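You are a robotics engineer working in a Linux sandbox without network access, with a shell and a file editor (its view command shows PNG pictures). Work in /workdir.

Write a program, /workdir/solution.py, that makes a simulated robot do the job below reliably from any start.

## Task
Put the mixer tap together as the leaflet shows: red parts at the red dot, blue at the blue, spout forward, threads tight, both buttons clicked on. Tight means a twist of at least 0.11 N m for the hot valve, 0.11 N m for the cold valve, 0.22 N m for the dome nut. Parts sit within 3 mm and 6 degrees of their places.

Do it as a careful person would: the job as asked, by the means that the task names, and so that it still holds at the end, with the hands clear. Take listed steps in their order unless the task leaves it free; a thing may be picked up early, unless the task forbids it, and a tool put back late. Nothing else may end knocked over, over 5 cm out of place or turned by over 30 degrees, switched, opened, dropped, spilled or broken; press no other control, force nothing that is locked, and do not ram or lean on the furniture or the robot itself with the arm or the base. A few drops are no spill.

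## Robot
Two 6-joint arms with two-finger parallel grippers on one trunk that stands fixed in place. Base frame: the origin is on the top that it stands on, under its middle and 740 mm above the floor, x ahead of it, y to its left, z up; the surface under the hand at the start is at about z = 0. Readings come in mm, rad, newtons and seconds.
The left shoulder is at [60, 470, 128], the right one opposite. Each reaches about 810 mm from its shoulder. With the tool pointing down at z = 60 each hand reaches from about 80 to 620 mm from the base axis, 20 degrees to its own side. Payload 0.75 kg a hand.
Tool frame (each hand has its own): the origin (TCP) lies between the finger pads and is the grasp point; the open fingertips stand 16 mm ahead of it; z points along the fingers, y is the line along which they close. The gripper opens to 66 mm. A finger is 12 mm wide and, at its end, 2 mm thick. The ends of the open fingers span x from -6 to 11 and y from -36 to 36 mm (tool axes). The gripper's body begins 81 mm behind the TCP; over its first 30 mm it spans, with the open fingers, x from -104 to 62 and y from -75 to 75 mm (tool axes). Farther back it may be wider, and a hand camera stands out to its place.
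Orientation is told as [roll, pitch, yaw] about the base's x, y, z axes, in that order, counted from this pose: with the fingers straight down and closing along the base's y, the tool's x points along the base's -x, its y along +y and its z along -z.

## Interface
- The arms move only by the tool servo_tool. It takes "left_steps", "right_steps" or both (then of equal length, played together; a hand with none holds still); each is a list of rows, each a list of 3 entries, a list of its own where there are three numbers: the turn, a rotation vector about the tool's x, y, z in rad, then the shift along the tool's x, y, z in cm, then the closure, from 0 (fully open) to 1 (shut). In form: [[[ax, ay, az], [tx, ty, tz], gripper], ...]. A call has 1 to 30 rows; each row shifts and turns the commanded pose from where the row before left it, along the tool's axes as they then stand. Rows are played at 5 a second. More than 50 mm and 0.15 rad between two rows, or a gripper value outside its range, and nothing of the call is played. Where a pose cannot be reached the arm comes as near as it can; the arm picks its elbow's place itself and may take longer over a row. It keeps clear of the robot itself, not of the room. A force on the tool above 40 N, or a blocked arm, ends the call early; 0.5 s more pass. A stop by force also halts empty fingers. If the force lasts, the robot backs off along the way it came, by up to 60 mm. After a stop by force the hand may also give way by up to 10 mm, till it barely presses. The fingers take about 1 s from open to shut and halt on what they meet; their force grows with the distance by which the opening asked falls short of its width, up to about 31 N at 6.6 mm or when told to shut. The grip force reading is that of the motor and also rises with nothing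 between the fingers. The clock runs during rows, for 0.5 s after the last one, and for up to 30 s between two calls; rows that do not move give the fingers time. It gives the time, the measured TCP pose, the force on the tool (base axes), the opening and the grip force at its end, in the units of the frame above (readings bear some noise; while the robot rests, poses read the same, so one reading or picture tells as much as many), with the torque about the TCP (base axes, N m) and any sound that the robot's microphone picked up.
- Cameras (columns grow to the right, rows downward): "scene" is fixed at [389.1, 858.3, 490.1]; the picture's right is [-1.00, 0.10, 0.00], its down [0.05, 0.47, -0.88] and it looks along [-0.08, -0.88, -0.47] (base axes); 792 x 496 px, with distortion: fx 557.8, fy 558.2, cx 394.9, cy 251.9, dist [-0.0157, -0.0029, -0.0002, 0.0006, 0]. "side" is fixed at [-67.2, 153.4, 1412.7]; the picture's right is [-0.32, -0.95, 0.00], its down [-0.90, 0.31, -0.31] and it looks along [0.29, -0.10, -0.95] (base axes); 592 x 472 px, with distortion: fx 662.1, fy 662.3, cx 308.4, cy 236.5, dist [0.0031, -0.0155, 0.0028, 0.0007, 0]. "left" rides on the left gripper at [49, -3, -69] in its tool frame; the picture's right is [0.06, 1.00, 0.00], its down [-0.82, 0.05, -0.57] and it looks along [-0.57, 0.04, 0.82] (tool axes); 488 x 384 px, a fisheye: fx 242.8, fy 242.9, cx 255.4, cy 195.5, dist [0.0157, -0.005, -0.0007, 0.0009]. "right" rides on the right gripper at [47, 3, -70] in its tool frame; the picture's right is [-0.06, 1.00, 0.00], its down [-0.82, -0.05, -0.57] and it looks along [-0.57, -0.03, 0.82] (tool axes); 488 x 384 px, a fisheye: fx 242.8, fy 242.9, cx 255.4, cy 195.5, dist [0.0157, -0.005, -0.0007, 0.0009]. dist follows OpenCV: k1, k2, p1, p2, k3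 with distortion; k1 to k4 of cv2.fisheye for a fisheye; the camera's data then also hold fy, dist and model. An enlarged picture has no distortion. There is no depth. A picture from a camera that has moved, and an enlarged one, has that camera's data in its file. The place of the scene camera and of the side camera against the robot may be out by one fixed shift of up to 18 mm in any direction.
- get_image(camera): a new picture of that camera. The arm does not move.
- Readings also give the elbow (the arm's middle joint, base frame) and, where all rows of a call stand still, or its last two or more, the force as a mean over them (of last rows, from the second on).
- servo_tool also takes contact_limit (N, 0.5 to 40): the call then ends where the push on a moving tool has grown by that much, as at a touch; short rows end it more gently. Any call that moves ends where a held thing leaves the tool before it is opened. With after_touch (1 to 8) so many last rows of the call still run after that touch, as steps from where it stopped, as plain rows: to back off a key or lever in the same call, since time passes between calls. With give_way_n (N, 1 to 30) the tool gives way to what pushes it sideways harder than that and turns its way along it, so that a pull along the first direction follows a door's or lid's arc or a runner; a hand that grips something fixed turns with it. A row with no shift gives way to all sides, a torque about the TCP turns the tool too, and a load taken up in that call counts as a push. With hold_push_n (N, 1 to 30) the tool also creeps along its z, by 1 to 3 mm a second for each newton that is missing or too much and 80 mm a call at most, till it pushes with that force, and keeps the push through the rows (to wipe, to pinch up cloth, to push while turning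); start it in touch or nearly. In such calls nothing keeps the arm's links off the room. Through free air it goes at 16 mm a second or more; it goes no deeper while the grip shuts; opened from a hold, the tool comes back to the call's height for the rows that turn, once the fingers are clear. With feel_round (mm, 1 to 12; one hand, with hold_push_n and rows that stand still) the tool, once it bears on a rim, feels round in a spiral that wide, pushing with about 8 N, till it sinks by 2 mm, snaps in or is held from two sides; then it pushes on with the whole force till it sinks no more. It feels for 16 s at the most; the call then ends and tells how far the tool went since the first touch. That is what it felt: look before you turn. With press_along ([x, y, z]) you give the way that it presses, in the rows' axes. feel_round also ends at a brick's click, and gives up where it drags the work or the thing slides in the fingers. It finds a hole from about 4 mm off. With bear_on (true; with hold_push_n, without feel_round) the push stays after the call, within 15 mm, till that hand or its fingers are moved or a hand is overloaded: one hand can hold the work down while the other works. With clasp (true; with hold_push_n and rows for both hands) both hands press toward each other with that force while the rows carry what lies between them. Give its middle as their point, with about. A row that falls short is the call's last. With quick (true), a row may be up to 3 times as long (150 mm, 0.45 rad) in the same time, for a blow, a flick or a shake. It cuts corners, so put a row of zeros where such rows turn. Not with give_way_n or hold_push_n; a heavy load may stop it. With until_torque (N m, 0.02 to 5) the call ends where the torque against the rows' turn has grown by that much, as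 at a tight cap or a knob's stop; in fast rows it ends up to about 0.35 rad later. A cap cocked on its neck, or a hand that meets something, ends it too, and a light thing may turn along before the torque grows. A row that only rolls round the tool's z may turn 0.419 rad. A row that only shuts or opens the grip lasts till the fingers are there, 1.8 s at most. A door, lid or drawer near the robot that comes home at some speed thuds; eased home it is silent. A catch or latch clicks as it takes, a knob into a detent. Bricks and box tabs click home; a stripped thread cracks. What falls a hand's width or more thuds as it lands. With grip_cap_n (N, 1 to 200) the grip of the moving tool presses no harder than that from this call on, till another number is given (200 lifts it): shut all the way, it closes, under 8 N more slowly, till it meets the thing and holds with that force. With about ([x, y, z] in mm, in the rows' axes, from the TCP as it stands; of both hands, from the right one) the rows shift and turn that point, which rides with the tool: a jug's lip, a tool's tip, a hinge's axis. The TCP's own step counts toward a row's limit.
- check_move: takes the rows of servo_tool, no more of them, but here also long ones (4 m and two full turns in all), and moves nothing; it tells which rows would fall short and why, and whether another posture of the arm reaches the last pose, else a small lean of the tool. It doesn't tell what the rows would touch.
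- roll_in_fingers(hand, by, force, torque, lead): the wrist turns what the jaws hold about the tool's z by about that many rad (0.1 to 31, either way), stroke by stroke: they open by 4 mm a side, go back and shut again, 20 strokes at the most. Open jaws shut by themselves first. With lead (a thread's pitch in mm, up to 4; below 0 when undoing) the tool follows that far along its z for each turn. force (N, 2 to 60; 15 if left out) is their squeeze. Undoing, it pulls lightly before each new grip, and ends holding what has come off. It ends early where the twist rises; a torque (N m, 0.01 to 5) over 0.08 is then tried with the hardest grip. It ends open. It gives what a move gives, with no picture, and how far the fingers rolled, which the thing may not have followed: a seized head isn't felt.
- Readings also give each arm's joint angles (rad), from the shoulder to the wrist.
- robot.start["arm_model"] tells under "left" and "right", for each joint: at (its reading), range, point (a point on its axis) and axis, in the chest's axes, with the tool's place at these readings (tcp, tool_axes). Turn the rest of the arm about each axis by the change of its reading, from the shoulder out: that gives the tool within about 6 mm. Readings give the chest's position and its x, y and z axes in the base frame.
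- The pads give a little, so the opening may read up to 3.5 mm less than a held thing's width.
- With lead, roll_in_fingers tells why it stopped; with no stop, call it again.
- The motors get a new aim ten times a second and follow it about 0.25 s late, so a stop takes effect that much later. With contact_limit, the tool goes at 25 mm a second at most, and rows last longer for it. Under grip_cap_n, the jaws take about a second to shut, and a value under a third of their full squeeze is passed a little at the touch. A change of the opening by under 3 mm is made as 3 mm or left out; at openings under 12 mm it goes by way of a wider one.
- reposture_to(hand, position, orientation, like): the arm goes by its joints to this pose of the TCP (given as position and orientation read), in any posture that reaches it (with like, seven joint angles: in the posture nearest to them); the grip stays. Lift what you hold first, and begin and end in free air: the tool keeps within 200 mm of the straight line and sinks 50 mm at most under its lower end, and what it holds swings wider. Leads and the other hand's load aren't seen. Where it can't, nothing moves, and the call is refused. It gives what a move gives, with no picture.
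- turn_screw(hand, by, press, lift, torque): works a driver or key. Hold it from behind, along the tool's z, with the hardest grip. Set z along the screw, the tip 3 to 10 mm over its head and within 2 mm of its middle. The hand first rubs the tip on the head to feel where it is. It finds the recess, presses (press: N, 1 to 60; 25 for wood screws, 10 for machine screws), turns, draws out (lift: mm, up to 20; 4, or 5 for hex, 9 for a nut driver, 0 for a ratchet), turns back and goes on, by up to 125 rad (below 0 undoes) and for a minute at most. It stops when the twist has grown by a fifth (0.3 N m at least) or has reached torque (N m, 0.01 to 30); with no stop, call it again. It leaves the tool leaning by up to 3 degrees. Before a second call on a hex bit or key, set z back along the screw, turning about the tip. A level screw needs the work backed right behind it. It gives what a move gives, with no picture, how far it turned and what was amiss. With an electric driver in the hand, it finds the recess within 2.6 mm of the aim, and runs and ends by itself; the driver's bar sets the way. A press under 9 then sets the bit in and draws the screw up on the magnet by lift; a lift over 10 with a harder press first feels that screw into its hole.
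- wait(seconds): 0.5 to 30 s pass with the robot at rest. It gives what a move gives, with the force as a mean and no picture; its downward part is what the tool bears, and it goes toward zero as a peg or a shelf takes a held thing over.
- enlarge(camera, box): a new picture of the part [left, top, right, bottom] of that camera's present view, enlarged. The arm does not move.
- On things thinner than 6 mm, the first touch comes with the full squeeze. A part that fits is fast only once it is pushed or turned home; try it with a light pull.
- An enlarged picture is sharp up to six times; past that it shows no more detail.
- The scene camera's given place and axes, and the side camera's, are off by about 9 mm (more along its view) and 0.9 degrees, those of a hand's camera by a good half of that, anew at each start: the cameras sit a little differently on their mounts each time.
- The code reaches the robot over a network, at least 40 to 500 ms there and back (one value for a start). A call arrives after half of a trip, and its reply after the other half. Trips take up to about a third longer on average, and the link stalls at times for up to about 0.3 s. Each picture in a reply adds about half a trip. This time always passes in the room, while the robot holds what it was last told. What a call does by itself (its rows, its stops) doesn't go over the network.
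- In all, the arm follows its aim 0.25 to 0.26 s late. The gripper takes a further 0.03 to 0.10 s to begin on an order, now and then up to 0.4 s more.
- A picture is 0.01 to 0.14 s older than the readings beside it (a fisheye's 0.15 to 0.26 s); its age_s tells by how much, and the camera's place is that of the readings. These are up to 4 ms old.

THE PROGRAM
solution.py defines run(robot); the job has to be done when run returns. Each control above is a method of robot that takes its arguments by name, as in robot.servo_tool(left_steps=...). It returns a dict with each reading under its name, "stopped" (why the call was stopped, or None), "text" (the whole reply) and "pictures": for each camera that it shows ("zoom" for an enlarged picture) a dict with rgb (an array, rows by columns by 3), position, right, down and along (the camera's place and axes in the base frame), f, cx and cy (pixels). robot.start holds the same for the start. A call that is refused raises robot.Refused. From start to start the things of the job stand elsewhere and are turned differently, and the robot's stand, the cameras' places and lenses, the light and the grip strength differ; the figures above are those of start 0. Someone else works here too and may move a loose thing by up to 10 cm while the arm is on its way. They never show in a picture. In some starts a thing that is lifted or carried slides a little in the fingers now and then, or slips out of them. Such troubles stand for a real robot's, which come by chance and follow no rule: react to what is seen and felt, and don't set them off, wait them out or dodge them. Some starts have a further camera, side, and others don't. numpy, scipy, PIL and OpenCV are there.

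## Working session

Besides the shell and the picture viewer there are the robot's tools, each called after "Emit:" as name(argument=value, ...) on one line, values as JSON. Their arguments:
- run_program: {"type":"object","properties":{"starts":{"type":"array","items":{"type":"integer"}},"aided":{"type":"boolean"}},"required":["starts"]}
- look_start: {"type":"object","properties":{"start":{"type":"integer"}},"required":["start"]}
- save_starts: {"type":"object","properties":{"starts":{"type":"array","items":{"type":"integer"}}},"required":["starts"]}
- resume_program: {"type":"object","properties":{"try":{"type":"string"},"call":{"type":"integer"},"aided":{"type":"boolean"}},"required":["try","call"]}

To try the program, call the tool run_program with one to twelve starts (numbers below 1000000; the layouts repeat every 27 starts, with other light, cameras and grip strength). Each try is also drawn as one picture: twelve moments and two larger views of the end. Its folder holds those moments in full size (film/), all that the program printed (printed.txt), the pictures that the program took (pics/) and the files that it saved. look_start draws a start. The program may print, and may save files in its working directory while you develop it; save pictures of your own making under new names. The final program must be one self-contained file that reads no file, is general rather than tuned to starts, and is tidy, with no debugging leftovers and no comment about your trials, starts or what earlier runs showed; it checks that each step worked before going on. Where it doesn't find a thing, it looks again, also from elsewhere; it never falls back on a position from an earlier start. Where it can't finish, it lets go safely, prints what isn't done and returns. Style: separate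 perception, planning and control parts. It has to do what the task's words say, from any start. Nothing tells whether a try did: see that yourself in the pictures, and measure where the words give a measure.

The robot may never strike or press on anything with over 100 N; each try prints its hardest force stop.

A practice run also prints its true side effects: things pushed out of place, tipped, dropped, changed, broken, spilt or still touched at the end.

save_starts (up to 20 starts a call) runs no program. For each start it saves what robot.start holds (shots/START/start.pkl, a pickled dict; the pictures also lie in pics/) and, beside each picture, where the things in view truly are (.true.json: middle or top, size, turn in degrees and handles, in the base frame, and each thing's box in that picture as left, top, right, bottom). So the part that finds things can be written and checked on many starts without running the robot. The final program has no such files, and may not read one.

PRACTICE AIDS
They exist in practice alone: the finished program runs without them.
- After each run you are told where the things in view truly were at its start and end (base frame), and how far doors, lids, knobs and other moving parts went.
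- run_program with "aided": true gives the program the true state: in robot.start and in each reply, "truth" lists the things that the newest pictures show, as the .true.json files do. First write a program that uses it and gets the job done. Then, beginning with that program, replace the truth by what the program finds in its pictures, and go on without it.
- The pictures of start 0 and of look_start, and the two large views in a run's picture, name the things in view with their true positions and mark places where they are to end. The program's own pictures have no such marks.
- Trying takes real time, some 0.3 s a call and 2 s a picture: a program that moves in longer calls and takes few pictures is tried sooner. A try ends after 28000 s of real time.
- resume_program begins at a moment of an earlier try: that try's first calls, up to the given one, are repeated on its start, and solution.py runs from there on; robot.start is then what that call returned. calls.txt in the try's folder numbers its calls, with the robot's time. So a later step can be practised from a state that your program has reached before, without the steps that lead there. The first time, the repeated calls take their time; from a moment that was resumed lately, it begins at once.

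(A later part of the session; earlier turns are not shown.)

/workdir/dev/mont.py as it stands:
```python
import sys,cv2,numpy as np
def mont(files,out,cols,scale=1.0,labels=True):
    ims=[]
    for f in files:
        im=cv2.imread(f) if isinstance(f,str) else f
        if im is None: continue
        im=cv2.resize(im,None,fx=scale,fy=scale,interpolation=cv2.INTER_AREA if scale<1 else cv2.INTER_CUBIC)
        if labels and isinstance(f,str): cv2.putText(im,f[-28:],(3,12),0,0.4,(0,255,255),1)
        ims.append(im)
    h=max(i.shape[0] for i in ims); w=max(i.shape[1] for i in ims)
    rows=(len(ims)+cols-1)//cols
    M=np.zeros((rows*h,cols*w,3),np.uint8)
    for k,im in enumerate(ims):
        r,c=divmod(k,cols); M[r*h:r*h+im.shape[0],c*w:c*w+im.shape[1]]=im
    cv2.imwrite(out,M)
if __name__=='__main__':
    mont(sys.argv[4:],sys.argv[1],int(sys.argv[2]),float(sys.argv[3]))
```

```bash
cd /workdir && ls runs | tail -12; for d in runs/026_start{29,31,42,37}; do echo "#### $d"; awk '/install hot button/{p=1} p' $d/log.txt | grep -v "sweep\|   fit\|   tap" | cut -c1-170; done
```

```text
024_start15
024_start5
025_start10
025_start19
025_start2
026_start27
026_start29
026_start31
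026_start32
026_start37
026_start42
027_start5
#### runs/026_start29
[619 1095s] ===== install hot button real 1735
[619 1095s]  pick hot button left at [260.6 438.6   7.9] tilt 0 hold (7.5, 4) lean 0 open 34
[623 1108s]   trim [-0.6 -0.4] l w33.6 F[0.3, -0.5, 3.7]
[625 1111s]   grip 0 l w16.8 F[1.7, 0.3, 8.5]
[625 1111s]   closed off by [-0.9  0.2 -0.4 -0.4  0.1  0.1]
[626 1112s] == offer  hot button real 1754
[629 1119s]   in hand l w16.8 F[-3.8, 5.6, -0.9] lie [ 1.6 -3.5 28.6] tilt 0.9 yaw 149
[632 1122s]   in hand l w16.8 F[-0.7, -0.6, 2.3] lie [-1.1 -0.  14. ] tilt 0.3 yaw 149
[634 1126s]   trim [ 0.1 -0.1] l w16.8 F[-0.6, 0.6, 0.9] lie [ 0.1 -0.  10.7] tilt 0.1 yaw 149
[636 1128s]   in hand l w16.8 F[1.1, -0.2, 12.6] lie [-0.1  0.1  0.8] tilt 0.8 yaw 149
[637 1130s] HEARD snap
[637 1130s]   push 4.0 l w16.8 F[4.1, -6.3, 12.5] lie [ 0.1 -0.1 -0. ] tilt 0.9 yaw 149
[638 1132s]   push 8.0 l w16.8 F[3.7, -4.7, 11.9] lie [-0.  -0.2 -0.1] tilt 1.2 yaw 149
[639 1133s]   push 12.0 l w16.8 F[3.9, -5.7, 18.9] lie [-0.1 -0.2 -0.4] tilt 1.2 yaw 149
[640 1134s]   push 16.0 l w16.8 F[3.5, -5.9, 21.7] lie [ 0.1 -0.2 -1.2] tilt 1.3 yaw 149
[641 1136s]   push 20.0 l w16.8 F[4.0, -5.0, 20.8] lie [ 0.2 -0.4 -3.6] tilt 1.2 yaw 150
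[642 1137s]   push 24.0 l w16.8 F[1.1, -5.7, 27.3] lie [ 0.5 -0.7 -5.4] tilt 1.3 yaw 150
[644 1140s]   grip 30 l w29.7 F[2.7, -3.4, 1.9]
[648 1145s]    slide button 0.76 98 [ 0.3  0.2  0.5 -0.6  1.1 -3.2]
[648 1145s]   on tap hot button [-0.1 -0.4  0.5] tilt 1.3 yaw 147
[648 1145s] ===== install cold button real 1844
[648 1145s]  pick cold button right at [ 178.8 -332.8    8.4] tilt 0 hold (7.5, 4) lean 0 open 34
[652 1157s]   trim [ 0.2 -0.4] r w33.6 F[0.4, 1.0, 3.3]
[654 1160s]   grip 0 r w16.5 F[1.5, 1.3, 5.0]
[654 1160s]   closed off by [-0.  -1.1  0.4  0.2 -0.2 -0.3]
[655 1162s] == offer  cold button real 1859
[658 1168s]   in hand r w16.8 F[-1.5, -7.2, -2.8] lie [-0.1  2.8 26.1] tilt 0.6 yaw -75
[661 1171s]   in hand r w16.8 F[0.3, 1.3, 2.8] lie [ 0.   0.7 13.2] tilt 0.4 yaw -74
[666 1178s]   trim [-0.1 -1.1] r w16.8 F[0.5, 2.8, 1.2] lie [ 0.7 -0.9  9.5] tilt 0.5 yaw -74
[668 1180s]   in hand r w16.5 F[-1.1, 1.2, 13.0] lie [0.2 0.7 1.6] tilt 12.1 yaw -75
[671 1182s]   in hand r w16.5 F[1.7, 7.5, 2.0] lie [-1.7 -0.4  9.8] tilt 0.5 yaw -75
[674 1187s]   trim [0.1 0.2] r w16.5 F[1.5, 7.8, -0.1] lie [-0.1  0.3 10.7] tilt 1.0 yaw -75
[676 1189s]   in hand r w16.5 F[1.5, 3.2, 13.0] lie [0.6 0.3 1.6] tilt 1.1 yaw -75
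[677 1190s]   push 4.0 r w16.5 F[0.6, 1.1, 9.6] lie [0.7 0.2 1.7] tilt 1.2 yaw -75
[678 1192s]   push 8.0 r w16.5 F[0.7, 1.9, 12.4] lie [0.6 0.3 1.7] tilt 1.2 yaw -75
[679 1193s]   push 12.0 r w16.5 F[-0.3, -0.4, 15.8] lie [0.5 0.4 1.5] tilt 1.1 yaw -75
[680 1195s] HEARD snap
[680 1195s]   push 16.0 r w16.5 F[0.4, 2.0, 18.4] lie [0.5 0.5 0.2] tilt 1.1 yaw -75
[681 1196s]   push 20.0 r w16.8 F[1.4, 6.2, 22.5] lie [ 0.2  0.8 -1.9] tilt 0.9 yaw -75
[682 1198s]   push 24.0 r w16.5 F[0.6, 4.3, 28.5] lie [ 0.2  0.8 -2.1] tilt 0.9 yaw -75
[684 1201s]   grip 30 r w30.5 F[-0.1, -1.5, -0.5]
[688 1205s]    slide button 0.84 94 [-0.2  0.1  0.1 -0.1 -0.8  1.5]
[688 1205s]   on tap cold button [0.2 0.1 0.1] tilt 0.8 yaw -73
[688 1205s] == aim_spout real 1986
[692 1218s]   spout heading -0.4
[692 1218s] == recover real 2000
[694 1228s] PRINT The tap is put together.
[694 1228s] PRINT calls 694 real 2008 s
#### runs/026_start31
[811 1399s] ===== install hot button real 2002
[811 1399s]  pick hot button left at [ 93.7 269.4  -0.1] tilt 1 hold (7.5, 4) lean 0 open 34
[815 1414s]   trim [ 0.2 -0.5] l w34.1 F[0.2, -0.1, 3.0]
[817 1416s]   grip 0 l w17.1 F[1.1, -0.1, 5.8]
[817 1416s]   closed off by [ 1.   0.1 -0.5  0.   0.2  0.6]
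[818 1418s] == offer  hot button real 2019
[822 1427s]   in hand l w17.1 F[-5.1, 8.8, -3.6] lie [-0.5  1.2 28.2] tilt 0.4 yaw -90
[825 1430s]   in hand l w17.1 F[1.5, -3.5, 3.1] lie [-0.1 -2.1 10.9] tilt 0.3 yaw -89
[830 1436s]   trim [0.1 0.7] l w17.1 F[2.7, -5.1, 3.1] lie [-0.6  0.3  6.8] tilt 0.9 yaw -89
[832 1437s]   in hand l w17.1 F[2.5, -4.2, 13.4] lie [-1.2 -0.1  1.5] tilt 0.7 yaw -89
[833 1439s]   push 4.0 l w17.1 F[-0.8, 2.6, 5.1] lie [-0.2  0.2  1.4] tilt 0.7 yaw -89
[834 1440s]   push 8.0 l w17.1 F[-1.2, 0.9, 9.5] lie [-0.3  0.3  1.2] tilt 0.6 yaw -89
[835 1441s]   push 12.0 l w17.1 F[4.7, -6.3, 18.1] lie [-0.3  0.3  1.1] tilt 0.6 yaw -89
[836 1442s]   push 16.0 l w17.1 F[4.1, -7.1, 21.1] lie [-0.3  0.2  0.2] tilt 0.6 yaw -89
[837 1444s] HEARD snap
[837 1444s]   push 20.0 l w17.1 F[1.8, -3.5, 19.6] lie [-0.1  0.3 -2.6] tilt 0.6 yaw -89
[838 1445s]   push 24.0 l w17.1 F[4.2, -8.0, 29.9] lie [-0.1  0.5 -3.7] tilt 0.8 yaw -89
[840 1447s]   grip 30 l w29.8 F[0.0, -1.5, -0.6]
[844 1452s]    slide button 0.83 106 [-0.1 -0.   1.4  0.1 -0.3 -7.3]
[844 1452s]   on tap hot button [-0.   0.1  1.4] tilt 0.3 yaw -96
[844 1452s] ===== install cold button real 2099
[844 1452s]  pick cold button right at [ 162.7 -364.7   -0.1] tilt 0 hold (7.5, 4) lean 0 open 34
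[851 1466s]   trim [-0.4 -1.6] r w34.1 F[1.0, 0.8, 2.5]
[854 1470s]   grip 0 r w0.0 F[1.5, 2.5, 1.3]
[854 1470s] PRINT Trying again: the fingers did not close on it
[854 1470s] == recover real 2112
[856 1472s]   grip 10 r w9.9 F[0.7, 0.6, -4.7]
[857 1473s] ===== install cold button real 2115
[857 1473s]  pick cold button right at [ 161.6 -367.5   -0.8] tilt 1 hold (7.5, 4) lean 0 open 34
[863 1480s]   trim [-0.5  0.1] r w34.1 F[-0.7, -0.7, 1.8]
[866 1484s]   grip 0 r w17.1 F[1.5, 2.7, 6.1]
[866 1484s]   closed off by [ 1.2  1.5 -1.   1.7 -1.2  0.5]
[867 1485s] == offer  cold button real 2128
[871 1493s]   in hand r w17.1 F[-2.1, -9.0, -3.6] lie [-0.5 -4.8 47.5] tilt 1.0 yaw -60
[874 1496s]   in hand r w17.1 F[-0.1, 1.5, 2.7] lie [ 0.8 -0.4 28.3] tilt 0.4 yaw -60
[877 1501s]   trim [ 0.5 -0. ] r w17.1 F[0.5, 0.2, 1.4] lie [ 0.   0.6 24. ] tilt 0.6 yaw -60
[879 1504s]   in hand r w17.1 F[1.1, 5.2, 12.1] lie [ 4.6 -0.2  5.9] tilt 5.1 yaw -60
[882 1505s]   in hand r w17.1 F[2.3, 9.9, 1.5] lie [ 5.2 -1.9 18. ] tilt 0.2 yaw -60
[884 1509s]   trim [-0.1 -0.2] r w17.1 F[2.2, 9.2, -0.1] lie [ 0.  -0.1 17.4] tilt 0.9 yaw -60
[886 1511s]   in hand r w17.1 F[0.0, 3.1, 4.6] lie [-0.1 -0.3  1.1] tilt 0.8 yaw -60
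[887 1513s]   push 4.0 r w17.1 F[1.0, 6.4, 9.0] lie [-0.1 -0.2  0.9] tilt 0.8 yaw -60
[888 1514s]   push 8.0 r w17.1 F[1.5, 6.3, 10.5] lie [-0.1 -0.3  0.9] tilt 0.6 yaw -60
[889 1515s]   push 12.0 r w17.1 F[1.2, 5.9, 14.9] lie [-0.1 -0.3  0.7] tilt 0.4 yaw -60
[890 1516s] HEARD snap
[890 1516s]   push 16.0 r w17.1 F[2.4, 6.8, 16.4] lie [ 0.2 -0.3  0.1] tilt 0.2 yaw -60
[891 1518s]   push 20.0 r w17.1 F[1.8, 10.6, 19.4] lie [-0.4 -0.2 -1.3] tilt 0.3 yaw -60
[892 1519s]   push 24.0 r w17.1 F[3.3, 12.5, 26.8] lie [-0.6 -0.2 -2.4] tilt 0.3 yaw -60
[894 1521s]   grip 30 r w29.8 F[0.6, 2.9, -1.2]
[898 1525s]    slide button 0.87 113 [ 0.2 -0.   1.3  0.3  0.8 -6.8]
[898 1525s]   on tap cold button [-0.1 -0.2  1.3] tilt 0.8 yaw -67
[898 1525s] == aim_spout real 2231
[902 1539s]   spout heading -2.6
[902 1539s] == recover real 2245
[904 1548s] PRINT The tap is put together.
[904 1548s] PRINT calls 904 real 2252 s
#### runs/026_start42
[600 1106s] ===== install hot button real 1702
[600 1106s]  pick hot button left at [212.3 338.6   4.8] tilt 34 hold (8.5, 2.5) lean 20 open 34
[606 1118s]   trim [-0.6  0.2] l w34.1 F[0.4, 0.8, 2.1]
[608 1120s]   grip 0 l w16.7 F[-1.8, -0.2, 3.8]
[608 1120s]   closed off by [-1.8  2.9 -3.4  0.7  0.4  0.2]
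[609 1122s] == offer  hot button real 1719
[613 1132s]   in hand l w16.4 F[-3.1, 10.2, -3.1] lie [-1.1 -1.1 29.4] tilt 3.2 yaw -90
[616 1134s]   in hand l w16.4 F[3.6, -12.4, 1.3] lie [ 0.4  0.1 10.4] tilt 0.6 yaw -89
[616 1134s]   trim [-0.3  0.3] l w16.4 F[3.6, -12.4, 1.3] lie [ 0.4  0.1 10.4] tilt 0.6 yaw -89
[618 1138s]   in hand l w16.4 F[3.0, -3.8, 11.3] lie [-0.1  0.1  0.8] tilt 1.0 yaw -89
[619 1140s]   push 4.0 l w16.4 F[1.6, -5.0, 9.4] lie [-0.3  0.1  0.9] tilt 1.1 yaw -89
[620 1141s]   push 8.0 l w16.4 F[0.3, -0.2, 11.5] lie [-0.5 -0.   0.7] tilt 1.4 yaw -89
[621 1142s]   push 12.0 l w16.4 F[2.1, -4.4, 16.9] lie [-1.  -0.4  0.5] tilt 1.4 yaw -89
[622 1144s] HEARD snap
[622 1144s]   push 16.0 l w16.7 F[2.4, -6.2, 22.3] lie [-1.  -0.1 -0.2] tilt 1.5 yaw -89
[623 1145s]   push 20.0 l w16.7 F[3.0, -7.3, 26.4] lie [-0.9 -0.2 -0.6] tilt 1.6 yaw -89
[624 1147s]   push 24.0 l w16.7 F[3.7, -10.3, 27.2] lie [-0.9 -0.3 -3.5] tilt 1.6 yaw -88
[626 1149s]   grip 30 l w30.4 F[1.2, -3.4, 0.0]
[630 1156s]    slide button 0.82 105 [ 0.1  0.   0.5 -0.1  0.2  0. ]
[630 1156s]   on tap hot button [0.  0.1 0.5] tilt 0.2 yaw -88
[630 1156s] ===== install cold button real 1806
[630 1156s]  pick cold button right at [ 157.6 -234.1   -0.1] tilt 0 hold (8.5, 2.5) lean -20 open 34
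[634 1172s]   trim [0.3 0.1] r w34.1 F[0.1, 0.9, 2.8]
[636 1175s]   grip 0 r w16.7 F[0.0, 1.1, 2.7]
[636 1175s]   closed off by [-0.7 -0.7 -1.9 -0.   0.2 -0. ]
[637 1177s] == offer  cold button real 1828
[641 1187s]   in hand r w16.7 F[-4.8, -10.3, -2.9] lie [ 2.  -5.6 29.4] tilt 0.7 yaw 105
[644 1190s]   in hand r w16.7 F[-3.7, -5.9, -0.2] lie [-0.5  0.4 16.7] tilt 1.4 yaw 105
[646 1193s]   trim [-0.1 -0.2] r w16.7 F[-5.2, -8.7, -3.1] lie [-0.1  0.1 14. ] tilt 0.8 yaw 105
[648 1195s]   in hand r w17.1 F[3.0, 6.1, 11.3] lie [-1.6  1.6  6.7] tilt 3.3 yaw 105
[651 1197s]   in hand r w16.7 F[6.2, 12.7, 2.9] lie [-1.5  2.   7. ] tilt 0.3 yaw 105
[654 1201s]   trim [ 0.2 -0.2] r w16.7 F[1.8, 4.5, 0.6] lie [-0.2 -0.1  8.6] tilt 1.0 yaw 105
[656 1203s]   in hand r w16.7 F[4.7, 9.4, 8.7] lie [-2.5  2.3  7.5] tilt 0.2 yaw 105
[659 1204s]   in hand r w16.7 F[5.6, 11.1, 2.0] lie [-1.8  1.4  9.7] tilt 0.2 yaw 105
[664 1210s]   trim [0.2 0.7] r w16.7 F[-1.8, -3.7, -3.9] lie [ 1.3  0.6 14.5] tilt 1.0 yaw 104
[666 1212s]   in hand r w16.7 F[4.9, 9.0, 7.0] lie [-2.1  3.9  7.2] tilt 1.4 yaw 104
[669 1214s]   in hand r w16.7 F[0.5, 1.8, -1.7] lie [-3.   2.8 18.5] tilt 0.9 yaw 104
[674 1220s]   trim [-0.5 -0.7] r w16.7 F[5.6, 10.2, 0.8] lie [-1.7  0.7 20.3] tilt 0.6 yaw 104
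[676 1223s]   in hand r w16.7 F[3.2, 7.5, 8.3] lie [-0.5 -0.3  5.5] tilt 1.3 yaw 104
[679 1225s]   in hand r w16.7 F[-5.2, -10.3, -3.2] lie [ 3.8  0.8 15.3] tilt 0.1 yaw 104
[682 1229s]   trim [ 0.4 -0.4] r w16.7 F[-3.7, -7.3, -3.0] lie [ 0.1 -1.4 15.6] tilt 1.2 yaw 104
[684 1231s]   in hand r w16.7 F[1.5, 2.1, 12.6] lie [-0.8  0.4  4.1] tilt 10.1 yaw 104
[687 1234s]   in hand r w16.7 F[5.4, 10.6, 0.7] lie [-1.7  1.6  7.9] tilt 0.6 yaw 105
[692 1240s]   trim [-0.1  0.7] r w16.7 F[-0.2, 0.2, -1.9] lie [-0.   0.9  9.2] tilt 0.4 yaw 105
[694 1242s]   in hand r w16.7 F[0.4, -2.4, 10.9] lie [0.4 1.7 5.5] tilt 6.9 yaw 105
[697 1244s]   in hand r w16.7 F[4.8, 10.1, 0.6] lie [-1.1  2.1 13.4] tilt 0.4 yaw 105
[699 1248s]   trim [0.  0.1] r w16.7 F[1.2, 4.3, -1.5] lie [-0.7 -1.3 11.3] tilt 0.5 yaw 104
[701 1250s]   in hand r w16.7 F[0.2, -0.1, 6.8] lie [-0.5  0.2  5.2] tilt 0.2 yaw 105
[704 1252s]   in hand r w16.7 F[1.4, -0.6, -4.9] lie [-0.4  0.9 12.2] tilt 0.1 yaw 105
[709 1258s]   trim [-0.6  0.2] r w16.7 F[1.6, 3.4, -2.8] lie [ 1.9  0.3 15. ] tilt 1.6 yaw 105
[711 1260s]   in hand r w16.7 F[0.8, 1.7, 4.5] lie [-0.1 -0.4  1.7] tilt 0.8 yaw 105
[712 1262s]   push 4.0 r w16.7 F[2.6, 3.1, 6.7] lie [-0.2 -0.4  1.4] tilt 0.6 yaw 104
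[713 1264s]   push 8.0 r w16.7 F[3.0, 5.2, 11.6] lie [-0.3 -0.4  1.3] tilt 0.5 yaw 104
[714 1265s]   push 12.0 r w16.7 F[-0.5, -1.1, 12.0] lie [-0.3 -0.4  1.3] tilt 0.6 yaw 104
[715 1266s]   push 16.0 r w16.7 F[2.7, 3.6, 20.2] lie [-0.4 -0.5  0.9] tilt 1.0 yaw 103
[716 1268s] HEARD snap
[716 1268s]   push 20.0 r w16.7 F[3.2, 7.3, 24.2] lie [-0.4 -0.2  0.2] tilt 1.4 yaw 103
[717 1269s]   push 24.0 r w16.7 F[3.7, 6.7, 27.8] lie [-0.3 -0.2  0.2] tilt 1.6 yaw 103
[719 1272s]   grip 30 r w29.8 F[3.9, 8.2, 0.3]
[723 1276s]    slide button 0.82 101 [-0.   0.   0.3  0.1 -0.1  0.1]
[723 1276s]   on tap cold button [-0.   0.   0.3] tilt 0.1 yaw 103
[723 1276s] == aim_spout real 2079
[726 1280s]   spout heading -1.6
[726 1280s] == recover real 2085
[728 1290s] PRINT The tap is put together.
[728 1290s] PRINT calls 728 real 2091 s
#### runs/026_start37
[716 1165s] ===== install hot button real 1736
[716 1165s]  pick hot button left at [276.6 226.2   7.8] tilt 0 hold (7.5, 4) lean -10 open 34
[721 1174s]   trim [0.  0.2] l w34.1 F[1.6, -1.7, 2.6]
[723 1177s]   grip 0 l w17.1 F[0.8, 0.4, 4.8]
[723 1177s]   closed off by [-0.5  1.1 -1.8  0.2 -0.1  0.1]
[724 1178s] == offer  hot button real 1748
[728 1186s]   in hand l w17.1 F[-5.5, 9.8, -4.0] lie [-1.7 -1.4 32.7] tilt 0.6 yaw -105
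[731 1189s]   in hand l w17.1 F[6.9, -12.1, 2.5] lie [0.2 1.1 8.5] tilt 0.6 yaw -105
[735 1194s]   trim [-0.3  0.3] l w17.1 F[4.5, -8.3, 0.0] lie [-0.2 -0.3  7.7] tilt 0.4 yaw -105
[737 1195s]   in hand l w17.1 F[4.5, -8.7, 3.3] lie [ 0.1 -0.5  3. ] tilt 0.7 yaw -105
[738 1197s]   push 4.0 l w17.1 F[3.6, -7.9, 9.6] lie [ 0.2 -0.6  1.6] tilt 0.7 yaw -105
[739 1198s]   push 8.0 l w17.1 F[6.5, -10.9, 14.8] lie [ 0.2 -0.6  1.5] tilt 0.9 yaw -104
[740 1200s]   push 12.0 l w17.1 F[2.7, -3.6, 14.6] lie [ 0.2 -0.6  1.4] tilt 0.9 yaw -104
[741 1201s]   push 16.0 l w17.1 F[-2.3, 3.5, 16.3] lie [ 0.2 -0.6  1.3] tilt 0.9 yaw -104
[742 1202s]   push 20.0 l w17.1 F[2.5, -4.2, 21.8] lie [ 0.2 -0.4  0.5] tilt 0.9 yaw -104
[743 1203s]   push 24.0 l w17.1 F[1.1, -4.8, 25.3] lie [ 0.4 -0.2 -1.1] tilt 0.8 yaw -104
[745 1205s]   grip 30 l w29.8 F[-3.2, 6.6, -2.9]
[749 1210s]    slide button 0.80 100 [ 0.3  0.1  2.6 -0.6  1.1 -3.3]
[749 1210s]   on tap hot button [ 0.2 -0.3  2.6] tilt 1.2 yaw -108
[749 1210s] PRINT Trying again: the hot button is not in its seat
[749 1210s] == recover real 1830
[750 1213s] ===== install hot button real 1831
[750 1213s]  pick hot button right at [312.6 -27.8 131.7] tilt 1 hold (7.5, 4) lean 0 open 34
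[757 1228s]   trim [-0.3  0.3] r w34.1 F[4.2, 8.2, 0.8]
[759 1230s]   grip 0 r w16.7 F[4.5, 8.1, 1.3]
[759 1230s]   closed off by [ 0.1  0.4 -2.   0.   0.2 -0.3]
[760 1231s] == offer  hot button real 1851
[763 1233s]   in hand r w16.7 F[4.1, 8.0, 0.0] lie [-2.8 -1.  27.6] tilt 0.8 yaw -104
[766 1235s]   in hand r w16.7 F[0.1, 0.6, 2.7] lie [-0.   0.1 14.7] tilt 0.4 yaw -104
[766 1235s]   trim [ 0.1 -0. ] r w16.7 F[0.1, 0.6, 2.7] lie [-0.   0.1 14.7] tilt 0.4 yaw -104
[768 1238s]   in hand r w16.7 F[4.7, 8.9, 7.8] lie [ 0.3 -0.2  2. ] tilt 0.6 yaw -105
[769 1240s]   push 4.0 r w16.7 F[-0.2, 0.9, 8.8] lie [-0.1 -0.2  2. ] tilt 1.0 yaw -105
[770 1241s]   push 8.0 r w16.7 F[3.7, 6.9, 17.9] lie [-0.3 -0.   2. ] tilt 1.3 yaw -105
[771 1242s]   push 12.0 r w16.7 F[3.3, 4.6, 18.9] lie [-0.4 -0.1  1.9] tilt 1.4 yaw -105
[772 1244s] HEARD snap
[772 1244s]   push 16.0 r w17.1 F[6.1, 8.5, 22.3] lie [-0.  -0.3 -0.1] tilt 1.9 yaw -105
[773 1245s]   push 20.0 r w16.7 F[3.0, 4.8, 27.2] lie [-0.1 -0.4 -1.1] tilt 2.1 yaw -105
[774 1246s]   push 24.0 r w16.7 F[5.6, 7.6, 31.7] lie [-0.2 -0.3 -1.2] tilt 2.4 yaw -105
[776 1248s]   grip 30 r w29.8 F[1.9, 3.4, 0.7]
[780 1254s]    slide button 0.80 101 [ 0.3 -0.1  1.2  0.7  1.   2.1]
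[780 1254s]   on tap hot button [-0.1 -0.3  1.2] tilt 1.2 yaw -103
[780 1254s] ===== install cold button real 1925
[780 1254s]  pick cold button right at [ 238.3 -349.3    7.9] tilt 0 hold (7.5, 4) lean 0 open 34
[785 1263s]   trim [-0.2 -0.1] r w33.8 F[-0.9, -0.5, 1.4]
[787 1265s]   grip 0 r w17.1 F[0.7, 1.1, 4.7]
[787 1265s]   closed off by [-0.9 -0.4 -1.  -0.3  0.3  0.7]
[788 1267s] == offer  cold button real 1938
[792 1275s]   in hand r w17.1 F[-1.1, -8.7, -3.2] lie [ 0.6 -1.  27.9] tilt 0.5 yaw -30
[795 1278s]   in hand r w17.1 F[2.1, 9.9, 1.2] lie [-0.1  2.  12.7] tilt 0.3 yaw -30
[797 1282s]   trim [0.2 0.1] r w17.1 F[0.9, 10.0, 1.8] lie [-0.2  0.2 11. ] tilt 0.1 yaw -29
[799 1284s]   in hand r w17.1 F[-0.2, -2.3, 14.8] lie [-2.  -1.2  5.6] tilt 12.1 yaw -31
[802 1286s]   in hand r w17.1 F[-0.6, -10.0, -3.2] lie [-3.  -0.6 13.8] tilt 3.0 yaw -31
[805 1290s]   trim [-0.  -0.3] r w17.1 F[0.1, -4.6, -1.3] lie [ 0.3  0.  13.9] tilt 3.2 yaw -30
[807 1292s]   in hand r w16.7 F[-0.2, 5.0, 14.3] lie [0.7 0.1 0. ] tilt 6.8 yaw -31
[808 1294s]   push 4.0 r w16.7 F[0.4, 4.2, 15.5] lie [0.8 0.1 0. ] tilt 6.7 yaw -31
[809 1295s]   push 8.0 r w16.7 F[0.4, -1.6, 14.2] lie [0.8 0.1 0. ] tilt 6.7 yaw -31
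[810 1296s]   push 12.0 r w16.7 F[-0.8, -9.8, 16.4] lie [ 0.8  0.2 -0.2] tilt 6.8 yaw -31
[811 1298s]   push 16.0 r w16.7 F[-0.3, -7.4, 19.7] lie [ 0.8  0.2 -0.8] tilt 6.8 yaw -31
[812 1299s]   push 20.0 r w16.7 F[-1.3, -11.5, 22.8] lie [ 0.8  0.1 -1.6] tilt 6.9 yaw -31
[813 1300s]   push 24.0 r w16.7 F[-2.4, -13.7, 25.7] lie [ 0.9  0.2 -1.7] tilt 7.0 yaw -31
[815 1302s]   grip 30 r w29.8 F[1.8, 6.6, 1.6]
[819 1309s]    slide button 0.90 112 [ 0.  -0.   1.9  0.2 -0.1 -5.2]
[819 1309s]   on tap cold button [-0.  -0.   1.9] tilt 0.2 yaw -36
[819 1309s] == aim_spout real 2045
[823 1322s]   spout heading -2.0
[823 1322s] == recover real 2059
[825 1331s] PRINT The tap is put together.
[825 1331s] PRINT calls 825 real 2065 s
```

```bash
cd /workdir && for d in runs/026_start{29,31,42,37,32,27}; do echo "#### $d"; awk '/== draw_in/{p=1} /install hot valve/{p=0} p' $d/log.txt | grep -v "sweep\|   fit" | cut -c1-170; done; cat dev/core.py; ls shots | tr '\n' ' '
```

```text
#### runs/026_start29
[70 163s] == draw_in real 206
[73 172s]    tap 0.73 576 [-0.6 -0.7  0.6 -0.   0.1 -0. ] at [284.   28.3   0.6]
[75 176s]   trim [0.3 0. ] l w58.0 F[-1.8, 2.9, 1.1]
[77 178s]   grip 0 l w41.4 F[-1.8, 4.1, 2.4]
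[77 178s]   closed off by [ 0.   0.3 -0.6  0.1 -0.1  0. ]
[78 180s]   drag [283.5  22.8  81.7] l w41.4 F[3.1, 22.2, 0.0]
[79 182s]   drag [263.   34.3  79.7] l w41.4 F[16.5, -10.7, -2.8]
[80 183s]   drag [260.5  13.5  78.1] l w41.4 F[1.1, 22.6, 0.1]
[81 185s]   drag [239.7  21.8  77.6] l w41.2 F[15.1, -12.3, 0.1]
[82 186s]   drag [237.    2.9  78.2] l w41.4 F[-0.4, 19.4, 0.2]
[83 188s]   drag [227.7  19.1  77.4] l w41.4 F[9.2, -18.0, -0.7]
[84 190s]   drag [234.1   4.8  77.5] l w41.2 F[-6.5, 18.3, 0.3]
[87 193s]   grip 54 l w54.0 F[-1.4, 2.3, -1.9]
[90 196s]    tap 0.72 583 [-2.7  4.9  1.5 -0.1  0.1 -1.2] at [229.8  12.7   1.5]
#### runs/026_start31
[106 225s] == draw_in real 287
[109 233s]    tap 0.65 471 [ 1.4 -0.9  0.5  0.1 -0.  -0.1] at [368.3  13.    0.5]
[110 235s]   trim [0.3 0.3] l w58.0 F[0.0, 0.6, 1.2]
[112 238s]   grip 0 l w41.2 F[-2.9, 5.3, 0.2]
[112 238s]   closed off by [-0.9 -1.2 -0.7 -0.3  0.2 -0.5]
[113 239s]   drag [366.6  11.6  81.5] l w41.9 F[17.0, -3.7, -1.3]
[114 241s]   drag [346.1  29.1  79.3] l w41.5 F[17.8, -8.4, -3.1]
[115 242s]   drag [335.5  26.7  80.1] l w41.5 F[-0.1, 14.1, -6.4]
[116 244s] STOPPED stopped in row 4 (left hand): the held thing left the tool; the commanded pose is now the measured o
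[116 244s]   drag [311.3  53.5  78.7] l w0.0 F[-2.9, 8.3, 1.5]
[119 248s]   grip 54 l w54.2 F[-2.5, 4.5, -1.0]
[122 250s]    tap 0.27 191 [ 14.6 -37.5  11.9  -8.4  -3.3   1.2] at [326.9  18.7  11.9]
[122 250s] PRINT Trying again: the tap body is not where it was
[122 250s] == recover real 321
[124 253s]   grip 54 l w54.2 F[-0.1, -0.9, -0.8]
[127 256s] == draw_in real 327
[130 259s]    tap 0.75 585 [-0.  -0.3  0.4  0.  -0.1 -0.1] at [327.3  25.6   0.4]
[132 262s]   trim [0.5 0.4] l w58.0 F[0.9, -1.2, 1.2]
[134 265s]   grip 0 l w41.5 F[-2.3, 4.2, 3.9]
[134 265s]   closed off by [-1.8  0.  -1.5  0.3 -0.1 -0.2]
[135 266s]   drag [325.2  23.4  80.6] l w41.9 F[20.4, -8.7, -1.0]
[136 268s]   drag [303.3  41.4  77.8] l w41.5 F[19.4, -11.6, -4.4]
[137 269s]   drag [292.9  36.8  78.1] l w41.2 F[1.6, 21.0, -2.4]
[138 271s] STOPPED stopped in row 4 (left hand): the held thing left the tool; the commanded pose is now the measured o
[138 271s]   drag [272.9  55.5  77.4] l w13.9 F[-1.3, 3.0, -0.3]
[141 275s]   grip 54 l w53.9 F[1.1, -1.4, 0.7]
[144 277s]    tap 0.34 241 [ 12.9 -31.4   7.5  -7.   -3.5  -1.4] at [288.4  27.5   7.5]
[144 277s] PRINT Trying again: the tap body is not where it was
[144 277s] == recover real 358
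[146 280s]   grip 54 l w53.9 F[0.8, -0.9, -0.6]
[149 283s] == draw_in real 365
[152 286s]    tap 0.76 614 [-0.3 -0.6  0.2  0.  -0.1 -0.1] at [287.5  31.5   0.2]
[155 290s]   trim [0.4 0.6] l w58.0 F[0.9, -1.6, 1.8]
[157 293s]   grip 0 l w41.9 F[-0.5, 0.8, 3.0]
[157 293s]   closed off by [-1.6 -0.3 -1.9  0.1 -0.  -0.3]
[158 294s]   drag [286.4  26.5  80.2] l w41.9 F[3.2, 19.7, 1.6]
[159 295s]   drag [272.2  39.   78.1] l w42.2 F[18.4, -10.5, -5.0]
[160 297s]   drag [265.4  18.4  76.9] l w41.9 F[-0.1, 19.9, -0.9]
[161 298s]   drag [251.9  28.8  77.4] l w41.9 F[18.8, -12.4, -1.6]
[162 300s]   drag [244.6   7.2  77.2] l w41.9 F[1.6, 21.3, -0.6]
[163 301s]   drag [231.2  18.7  77.1] l w41.9 F[15.3, -12.9, -1.5]
[164 303s]   drag [231.3   3.5  76.8] l w41.9 F[-5.8, 21.3, -0.8]
[167 306s]   grip 54 l w53.6 F[1.6, -2.5, 1.6]
[170 308s]    tap 0.77 620 [ 0.1  0.1  0.1  0.1 -0.1 -0.4] at [231.9   7.3   0.1]
#### runs/026_start42
[73 172s] == draw_in real 217
[76 180s]    tap 0.69 447 [-0.   1.7  0.7 -0.   0.1  0.2] at [300.4 -30.3   0.7]
[79 185s]   trim [0.1 0.7] r w58.0 F[-0.8, -0.8, 1.6]
[81 188s]   grip 0 r w41.5 F[-2.6, -3.7, -0.6]
[81 188s]   closed off by [ 0.7  0.8 -3.2 -0.   0.1 -0.2]
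[82 189s]   drag [296.7  -9.2  78.7] r w41.9 F[-0.8, -20.5, -2.0]
[83 191s]   drag [282.  -21.5  77.7] r w41.9 F[16.5, 11.9, 0.8]
[84 192s]   drag [267.4   6.7  78.1] r w41.5 F[-4.1, -24.4, -0.9]
[85 194s]   drag [256.4 -10.   77.4] r w41.5 F[15.1, 16.6, 0.9]
[86 196s]   drag [253.5   9.   77.3] r w41.5 F[-6.5, -23.5, 0.0]
[87 197s]   drag [249.   -6.4  77.2] r w41.2 F[8.2, 19.8, -5.7]
[88 199s]   drag [253.2   7.8  77.2] r w41.2 F[-8.6, -21.5, -0.1]
[91 202s]   grip 54 r w54.2 F[-1.6, -3.5, -1.1]
[94 205s]    tap 0.68 438 [ 2.3  5.3  1.2 -0.1  0.1 -3.4] at [253.    8.7   1.2]
#### runs/026_start37
[68 158s] == draw_in real 193
[71 163s]    tap 0.79 528 [ 1.7 -0.4  0.9  0.1 -0.   0.3] at [353.2   0.6   0.9]
[74 168s]   trim [ 0.5 -0.5] l w58.0 F[-3.9, 8.7, -1.3]
[76 170s]   grip 0 l w41.2 F[0.1, -0.2, 6.3]
[76 170s]   closed off by [-1.1 -0.5 -1.6  0.2 -0.1 -0.1]
[77 172s]   drag [351.7   0.4  81.2] l w41.2 F[16.0, -4.7, -3.5]
[78 173s]   drag [331.3  17.9  79.2] l w41.2 F[16.4, -9.0, -3.3]
[79 175s]   drag [320.5  15.   79.7] l w41.2 F[1.2, 15.4, -7.2]
[80 177s] STOPPED stopped in row 4 (left hand): the held thing left the tool; the commanded pose is now the measured o
[80 177s]   drag [257.5  17.4  82.3] l w0.0 F[-0.5, 2.6, 0.0]
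[83 180s]   grip 54 l w53.0 F[6.2, 2.7, 5.2]
[86 183s]    tap 0.19 143 [-39.8   1.8   1.1   0.7   9.1   0.1] at [218.9  19.2   1.1]
[86 183s] PRINT Trying again: the tap body is not where it was
[86 183s] == recover real 224
[88 185s]   grip 54 l w54.2 F[-1.8, 3.6, -1.7]
[91 189s] == draw_in real 230
[94 192s]    tap 0.77 537 [0.8 0.2 1.  0.2 0.1 0. ] at [317.8   9.8   1. ]
[95 195s]   trim [-0.3 -0.1] l w58.0 F[0.8, -1.0, 2.6]
[97 198s]   grip 0 l w41.5 F[0.1, -3.0, 4.9]
[97 198s]   closed off by [-1.3  0.1 -4.3  0.4  0.3 -0.1]
[98 199s]   drag [317.1   8.3  78.6] l w41.2 F[11.9, 4.9, -4.0]
[99 201s]   drag [298.   26.2  76.4] l w41.2 F[17.5, -9.7, -3.7]
[100 202s]   drag [290.3   3.6  76.6] l w40.6 F[-3.3, 22.8, -2.6]
[101 204s] STOPPED stopped in row 4 (left hand): the held thing left the tool; the commanded pose is now the measured o
[101 204s]   drag [274.7  20.4  77. ] l w13.9 F[-1.7, 4.1, 0.8]
[104 208s]   grip 54 l w53.9 F[-2.0, 2.5, 0.6]
[107 210s]    tap 0.30 227 [ 12.2 -29.7   5.6  -7.4  -2.9  -3. ] at [288.4  -6.    5.6]
[107 210s] PRINT Trying again: the tap body is not where it was
[107 210s] == recover real 264
[109 213s]   grip 54 l w53.9 F[0.1, -1.5, 0.4]
[112 217s] == draw_in real 272
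[116 228s]    tap 0.76 578 [-0.   0.6  0.3 -0.  -0.1  0.1] at [288.4  -0.8   0.3]
[120 233s]   trim [-1.  -0.5] r w58.0 F[0.9, 3.3, 3.4]
[122 236s]   grip 0 r w41.2 F[-1.8, -3.6, 1.4]
[122 236s]   closed off by [-0.9 -1.8 -2.9 -0.6  0.2  0.2]
[123 238s]   drag [282.7  -1.1  78.8] r w41.9 F[9.5, -8.2, -2.0]
[124 239s]   drag [265.5 -21.1  76. ] r w40.3 F[16.5, 11.7, -2.8]
[125 241s]   drag [250.  -20.1  77. ] r w38.8 F[5.9, -11.7, -5.7]
[126 243s] STOPPED stopped in row 4 (right hand): the held thing left the tool; the commanded pose is now the measured 
[126 243s]   drag [236.1 -38.5  77.6] r w13.6 F[-4.6, -12.9, 0.5]
[129 246s]   grip 54 r w53.6 F[-2.3, -7.3, -1.0]
[132 249s]    tap 0.24 180 [  4.4  15.   -1.5   3.2  -1.1 -12. ] at [241.9 -26.4  -1.5]
[132 249s] PRINT Trying again: the tap body is not where it was
[132 249s] == recover real 311
[134 251s]   grip 54 r w53.6 F[-2.5, -7.9, -2.0]
[138 263s] == draw_in real 325
[142 274s]    tap 0.76 568 [ 0.   1.9  0.2 -0.   0.1  0.1] at [245.7 -10.9   0.2]
[145 278s]   trim [-0.7  0.4] r w57.4 F[-1.1, -2.5, 0.9]
[147 281s]   grip 0 r w41.2 F[0.0, 0.2, 3.6]
[147 281s]   closed off by [-0.2  0.7 -0.4  0.1 -0.1 -0.1]
[148 282s]   drag [241.2  -6.7  81.5] r w41.9 F[6.3, -14.3, -4.4]
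[149 284s]   drag [222.9 -26.2  79.2] r w41.5 F[14.0, 11.4, -4.6]
[150 285s]   drag [222.9 -10.1  78.6] r w41.2 F[-5.5, -22.3, -2.0]
[151 287s]   drag [217.  -26.   77.9] r w41.2 F[5.3, 19.5, -5.3]
[152 288s]   drag [223.4 -11.3  76.6] r w41.2 F[-7.2, -20.3, -4.3]
[153 290s]   drag [217.5 -27.9  76.1] r w41.2 F[5.2, 18.5, -7.9]
[154 291s]   drag [223.3 -11.1  75.7] r w41.2 F[-5.5, -18.3, -1.1]
[155 293s]   drag [219.1 -28.8  75.4] r w41.2 F[6.9, 18.3, -3.4]
[156 294s]   drag [224.2  -9.4  75.9] r w41.2 F[-5.3, -18.1, -0.5]
[157 296s]   drag [218.2 -28.   75.5] r w41.2 F[6.5, 17.4, -2.2]
[158 297s]   drag [223.6 -10.6  75.8] r w41.2 F[-6.6, -20.5, 0.1]
[159 299s]   drag [217.8 -28.6  75.7] r w41.2 F[6.9, 18.6, -4.1]
[160 300s]   drag [223.5  -9.9  75.8] r w41.2 F[-5.5, -18.5, -1.1]
[161 302s]   drag [218.9 -27.8  75.7] r w41.2 F[7.7, 18.1, -2.1]
[162 303s]   drag [224.4 -11.7  75.7] r w41.2 F[-4.8, -18.1, -1.9]
[163 305s]   drag [219.6 -27.7  75.6] r w41.2 F[7.9, 17.0, -5.0]
[164 306s]   drag [223.4 -11.4  75.9] r w41.2 F[-4.7, -19.1, -2.1]
[165 308s]   drag [217.6 -28.9  75.6] r w41.2 F[6.3, 18.9, -2.7]
[166 309s]   drag [223.4 -12.2  75.8] r w41.2 F[-5.4, -17.2, -2.6]
[169 312s]   grip 54 r w53.9 F[-2.1, -4.5, -2.6]
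[172 315s]    tap 0.77 590 [ 0.7  2.7  0.4 -0.   0.1 -3.2] at [223.  -14.3   0.4]
#### runs/026_start32
[72 174s] == draw_in real 214
[76 186s]    tap 0.71 487 [ 1.7  0.6  0.6 -0.2 -0.1  0.1] at [314.3 -66.4   0.6]
[80 193s]   trim [-0.1 -0.4] r w58.0 F[0.6, 1.7, 1.7]
[82 196s]   grip 0 r w41.4 F[0.6, 1.0, 6.2]
[82 196s]   closed off by [ 0.3  0.2  0.6 -0.1 -0.1  0.2]
[83 198s]   drag [315.5 -59.7  82. ] r w41.2 F[3.1, -17.4, 0.2]
[84 199s]   drag [296.4 -72.4  80.2] r w41.4 F[17.9, 9.1, -5.5]
[85 201s]   drag [289.9 -44.4  79.1] r w41.2 F[-2.0, -19.7, -1.7]
[86 203s]   drag [273.6 -54.8  77.4] r w41.4 F[16.0, 7.8, -6.3]
[87 205s]   drag [258.8 -25.4  77.5] r w41.4 F[-2.0, -18.4, 0.0]
[88 207s]   drag [236.9 -38.9  76.3] r w38.8 F[11.8, 2.4, -3.1]
[89 208s]   drag [216.3  -3.6  77.2] r w37.3 F[-1.3, -17.9, -2.2]
[90 210s] STOPPED stopped in row 4 (right hand): the held thing left the tool; the commanded pose is now the measured 
[90 210s]   drag [210.8 -19.2  78. ] r w13.5 F[-1.5, -7.6, 0.4]
[93 214s]   grip 54 r w53.5 F[-1.8, -3.0, 1.3]
[96 217s]    tap 0.24 173 [ 24.6  33.4  10.3   7.9  -5.7 -14.2] at [232.8  11.3  10.3]
[96 217s] PRINT Trying again: the tap body is not where it was
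[96 217s] == recover real 269
[98 221s]   grip 54 r w53.5 F[0.0, -0.6, 0.0]
[102 235s] == draw_in real 286
[105 239s]    tap 0.74 546 [ 0.7  0.6  0.1  0.3 -0.1  0.2] at [224.3   7.    0.1]
[109 245s]   trim [-0.6 -1.1] l w58.0 F[-1.2, 4.4, 0.2]
[112 250s]   grip 0 l w41.4 F[-0.5, 0.9, 5.0]
[112 250s]   closed off by [-0.1 -2.   0.1 -0.3  0.2 -0.2]
[113 251s]   drag [230.  -20.2  78.4] l w41.2 F[-1.9, 23.3, 0.3]
[114 253s]   drag [222.5  -4.5  77.7] l w41.2 F[11.9, -18.4, -2.4]
[115 255s]   drag [223.3 -20.7  77.1] l w41.1 F[-3.2, 22.7, 0.2]
[116 256s]   drag [218.   -6.3  76.7] l w41.2 F[7.5, -21.4, -2.6]
[117 258s]   drag [221.9 -20.9  76.1] l w41.2 F[-5.8, 20.1, 0.6]
[118 260s]   drag [217.8  -5.2  76.1] l w41.2 F[7.0, -20.9, -1.3]
[119 262s]   drag [222.1 -20.7  76.3] l w40.8 F[-7.0, 19.9, -0.2]
[120 263s]   drag [217.4  -4.8  76.6] l w37.1 F[6.8, -19.8, 0.8]
[121 265s] STOPPED stopped in row 4 (left hand): the held thing left the tool; the commanded pose is now the measured o
[121 265s]   drag [223.1 -19.8  88.6] l w0.0 F[-1.2, 4.5, -1.0]
[124 270s]   grip 54 l w53.9 F[-0.1, 0.9, -0.1]
[127 272s]    tap 0.23 171 [-18.1  41.8  -6.6   9.5   4.4  -8.1] at [206.7  24.   -6.6]
[127 272s] PRINT Trying again: the tap body is not where it was
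[127 272s] == recover real 338
[129 276s]   grip 54 l w53.9 F[2.4, -7.4, 3.1]
[132 280s] == draw_in real 346
[136 293s]    tap 0.73 577 [ 1.3 -0.5 -0.8 -0.3 -0.1  0.3] at [211.2  15.6  -0.8]
[139 299s]   trim [-0.  -0.3] r w58.5 F[-0.1, 1.1, 2.0]
[141 302s]   grip 0 r w41.7 F[1.0, 1.5, 5.0]
[141 302s]   closed off by [-0.1  0.1 -1.1 -0.1 -0.3 -0. ]
[142 304s]   drag [215.9  15.1  80.6] r w41.9 F[-11.7, 4.4, -1.4]
[143 305s]   drag [226.  -13.4  79.3] r w41.6 F[-2.3, 20.6, -2.4]
[146 309s]   grip 54 r w54.5 F[-2.2, -6.2, -1.2]
[149 312s]    tap 0.73 579 [ 2.3  4.9 -0.3 -0.3 -0.1 -5. ] at [227.7 -10.1  -0.3]
#### runs/026_start27
[67 166s] == draw_in real 202
[70 171s]    tap 0.79 573 [ 0.7 -0.4  0.9 -0.1  0.1 -0. ] at [353.  -47.9   0.9]
[74 177s]   trim [ 1.8 -0. ] r w58.0 F[-3.2, -4.3, -0.1]
[76 180s]   grip 0 r w41.4 F[1.7, 2.5, 4.6]
[76 180s]   closed off by [ 0.3  1.3 -3.1 -0.1 -0.4  0.3]
[77 182s]   drag [351.7 -42.5  79.7] r w41.4 F[4.8, -12.7, -7.0]
[78 183s]   drag [330.  -53.9  77.6] r w41.4 F[17.4, 9.7, -5.8]
[79 185s]   drag [320.5 -51.   77.6] r w41.2 F[2.8, -18.5, -4.7]
[80 186s]   drag [298.4 -68.1  77.2] r w40.7 F[17.4, 7.5, -0.1]
[81 188s]   drag [285.1 -41.7  77.6] r w38.6 F[-3.3, -20.0, -1.1]
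[82 191s] STOPPED stopped in row 4 (right hand): the held thing left the tool; the commanded pose is now the measured 
[82 191s]   drag [264.9 -54.1  77.3] r w12.6 F[-1.9, -4.1, -0.6]
[85 194s]   grip 54 r w54.2 F[-3.0, -6.3, -0.9]
[88 197s]    tap 0.28 198 [27.  32.3 10.2  7.5 -6.8 -3.4] at [291.2 -25.5  10.2]
[88 197s] PRINT Trying again: the tap body is not where it was
[88 197s] == recover real 244
[90 200s]   grip 54 r w54.2 F[0.5, 2.4, 1.0]
[94 213s] == draw_in real 260
[98 225s]    tap 0.79 603 [-0.8 -1.2  0.4 -0.1  0.1 -0. ] at [282.3 -32.1   0.4]
[99 228s]   trim [-0.5 -0.6] r w58.2 F[0.7, 0.5, 2.0]
[101 231s]   grip 0 r w41.3 F[-1.1, -4.7, 1.0]
[101 231s]   closed off by [-1.2 -1.  -1.3 -0.3  0.2  0.3]
[102 233s]   drag [280.8 -25.7  80. ] r w41.9 F[4.8, -19.5, 1.0]
[103 234s]   drag [263.9 -40.9  78.1] r w41.7 F[17.2, 9.2, -3.9]
[104 236s]   drag [254.7 -15.9  77. ] r w41.4 F[-0.1, -19.4, -3.0]
[105 238s]   drag [240.8 -27.8  76.8] r w41.4 F[14.7, 11.9, -5.6]
[106 239s]   drag [229.2  -2.   76.8] r w41.4 F[0.9, -18.6, 0.9]
[107 241s]   drag [216.1 -18.8  76.3] r w41.2 F[8.0, 16.7, -4.2]
[108 242s]   drag [221.8  -3.9  76.5] r w41.2 F[-6.6, -19.5, 0.9]
[111 246s]   grip 54 r w54.0 F[-1.9, -6.4, -1.2]
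[114 248s]    tap 0.78 584 [ 1.8  5.3  0.8 -0.1  0.2 -4.2] at [223.   -1.7   0.8]
"""development loader: runs the source parts in one namespace"""
import glob,pickle,sys,os
os.environ.setdefault('OPENBLAS_NUM_THREADS','1')
for _f in sorted(glob.glob(os.environ.get('SRC','/workdir/src')+'/*.py')): exec(compile(open(_f).read(),_f,'exec'),globals())
from mont import mont
np.set_printoptions(precision=2,suppress=True,linewidth=170)
def draw(pic,items,scale=1,im=None,text=None,crop=None):
    if im is None: im=cv2.resize(pic.rgb[:,:,::-1],None,fx=scale,fy=scale,interpolation=cv2.INTER_CUBIC)
    for k,(shape,pose) in enumerate(items):
        c=Contour(pic,shape,pose)
        for u in (c.pixels+0.5)*scale-0.5: cv2.circle(im,(int(round(u[0]*16)),int(round(u[1]*16))),10,[(0,255,0),(255,0,255),(0,255,255),(255,255,0)][k%4],-1,cv2.LINE_AA,4)
    if text: cv2.putText(im,text,(3,15),0,0.5,(0,255,255),1)
    return im
def loadlog(run): return pickle.load(open(f'/workdir/runs/{run}/log.pkl','rb'))
def calibrate_dims(build,dims,groups,free,sigmas=(3,2,1.5,1,1),prior=None,screens=()):
    """groups: list of [pictures, pose]; joint least squares over dims and poses"""
    prior=firmness(30,10) if prior is None else prior
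    for sigma in sigmas:
        S=build(dims); P=[build({**dims,k:dims[k]+1e-3}) for k in free]
        H=np.eye(len(free))*0.3; g=np.zeros(len(free)); sc=[]; keep=[]
        for G in groups:
            f=fit_shape(G[0],S,G[1],prior,(sigma,)); G[1]=f.pose; sc.append(f.score)
            A=prior.copy(); B=np.zeros((6,len(free))); a=np.zeros(6)
            for pic in G[0]:
                c=Contour(pic,S,G[1])
                if len(c.points)<6: continue
                c.search(2.5*sigma+1,0.7); gone,Jp=c.misfit(G[1]); e,w=c.match(gone,sigma); w=w*c.weights/(2*sigma)**2
                eye=inverse(inverse(pic.pose)@G[1])[:3,3]; base=S.outline(eye)[0]
                D=[]
                for p in P:
                    o=p.outline(eye)[0]
                    D.append((((o-base)[c.index]*1e3@G[1][:3,:3].T)*Jp[:,:3]).sum(1) if o.shape==base.shape else np.zeros(len(e)))
                D=np.array(D).T
                A+=(Jp.T*w)@Jp; B+=(Jp.T*w)@D; a+=(Jp.T*w)@e; H+=(D.T*w)@D; g+=(D.T*w)@e
            Ai=np.linalg.inv(A); H-=B.T@Ai@B; g-=B.T@Ai@a; keep.append((Ai,B,a))
        d=np.linalg.solve(H,g)
        for k,x in zip(free,d): dims[k]+=x
        for G,(Ai,B,a) in zip(groups,keep): G[1]=nudged(G[1],Ai@(a-B@d))
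    print('score',np.round(sc,2)); print({k:f'{dims[k]:.2f}±{s:.2f}' for k,s in zip(free,np.sqrt(np.diag(np.linalg.inv(H))))})
    return dims
0 1 10 11 12 13 14 15 16 17 18 19 2 20 21 22 23 24 25 26 3 4 5 6 7 8 9 
```

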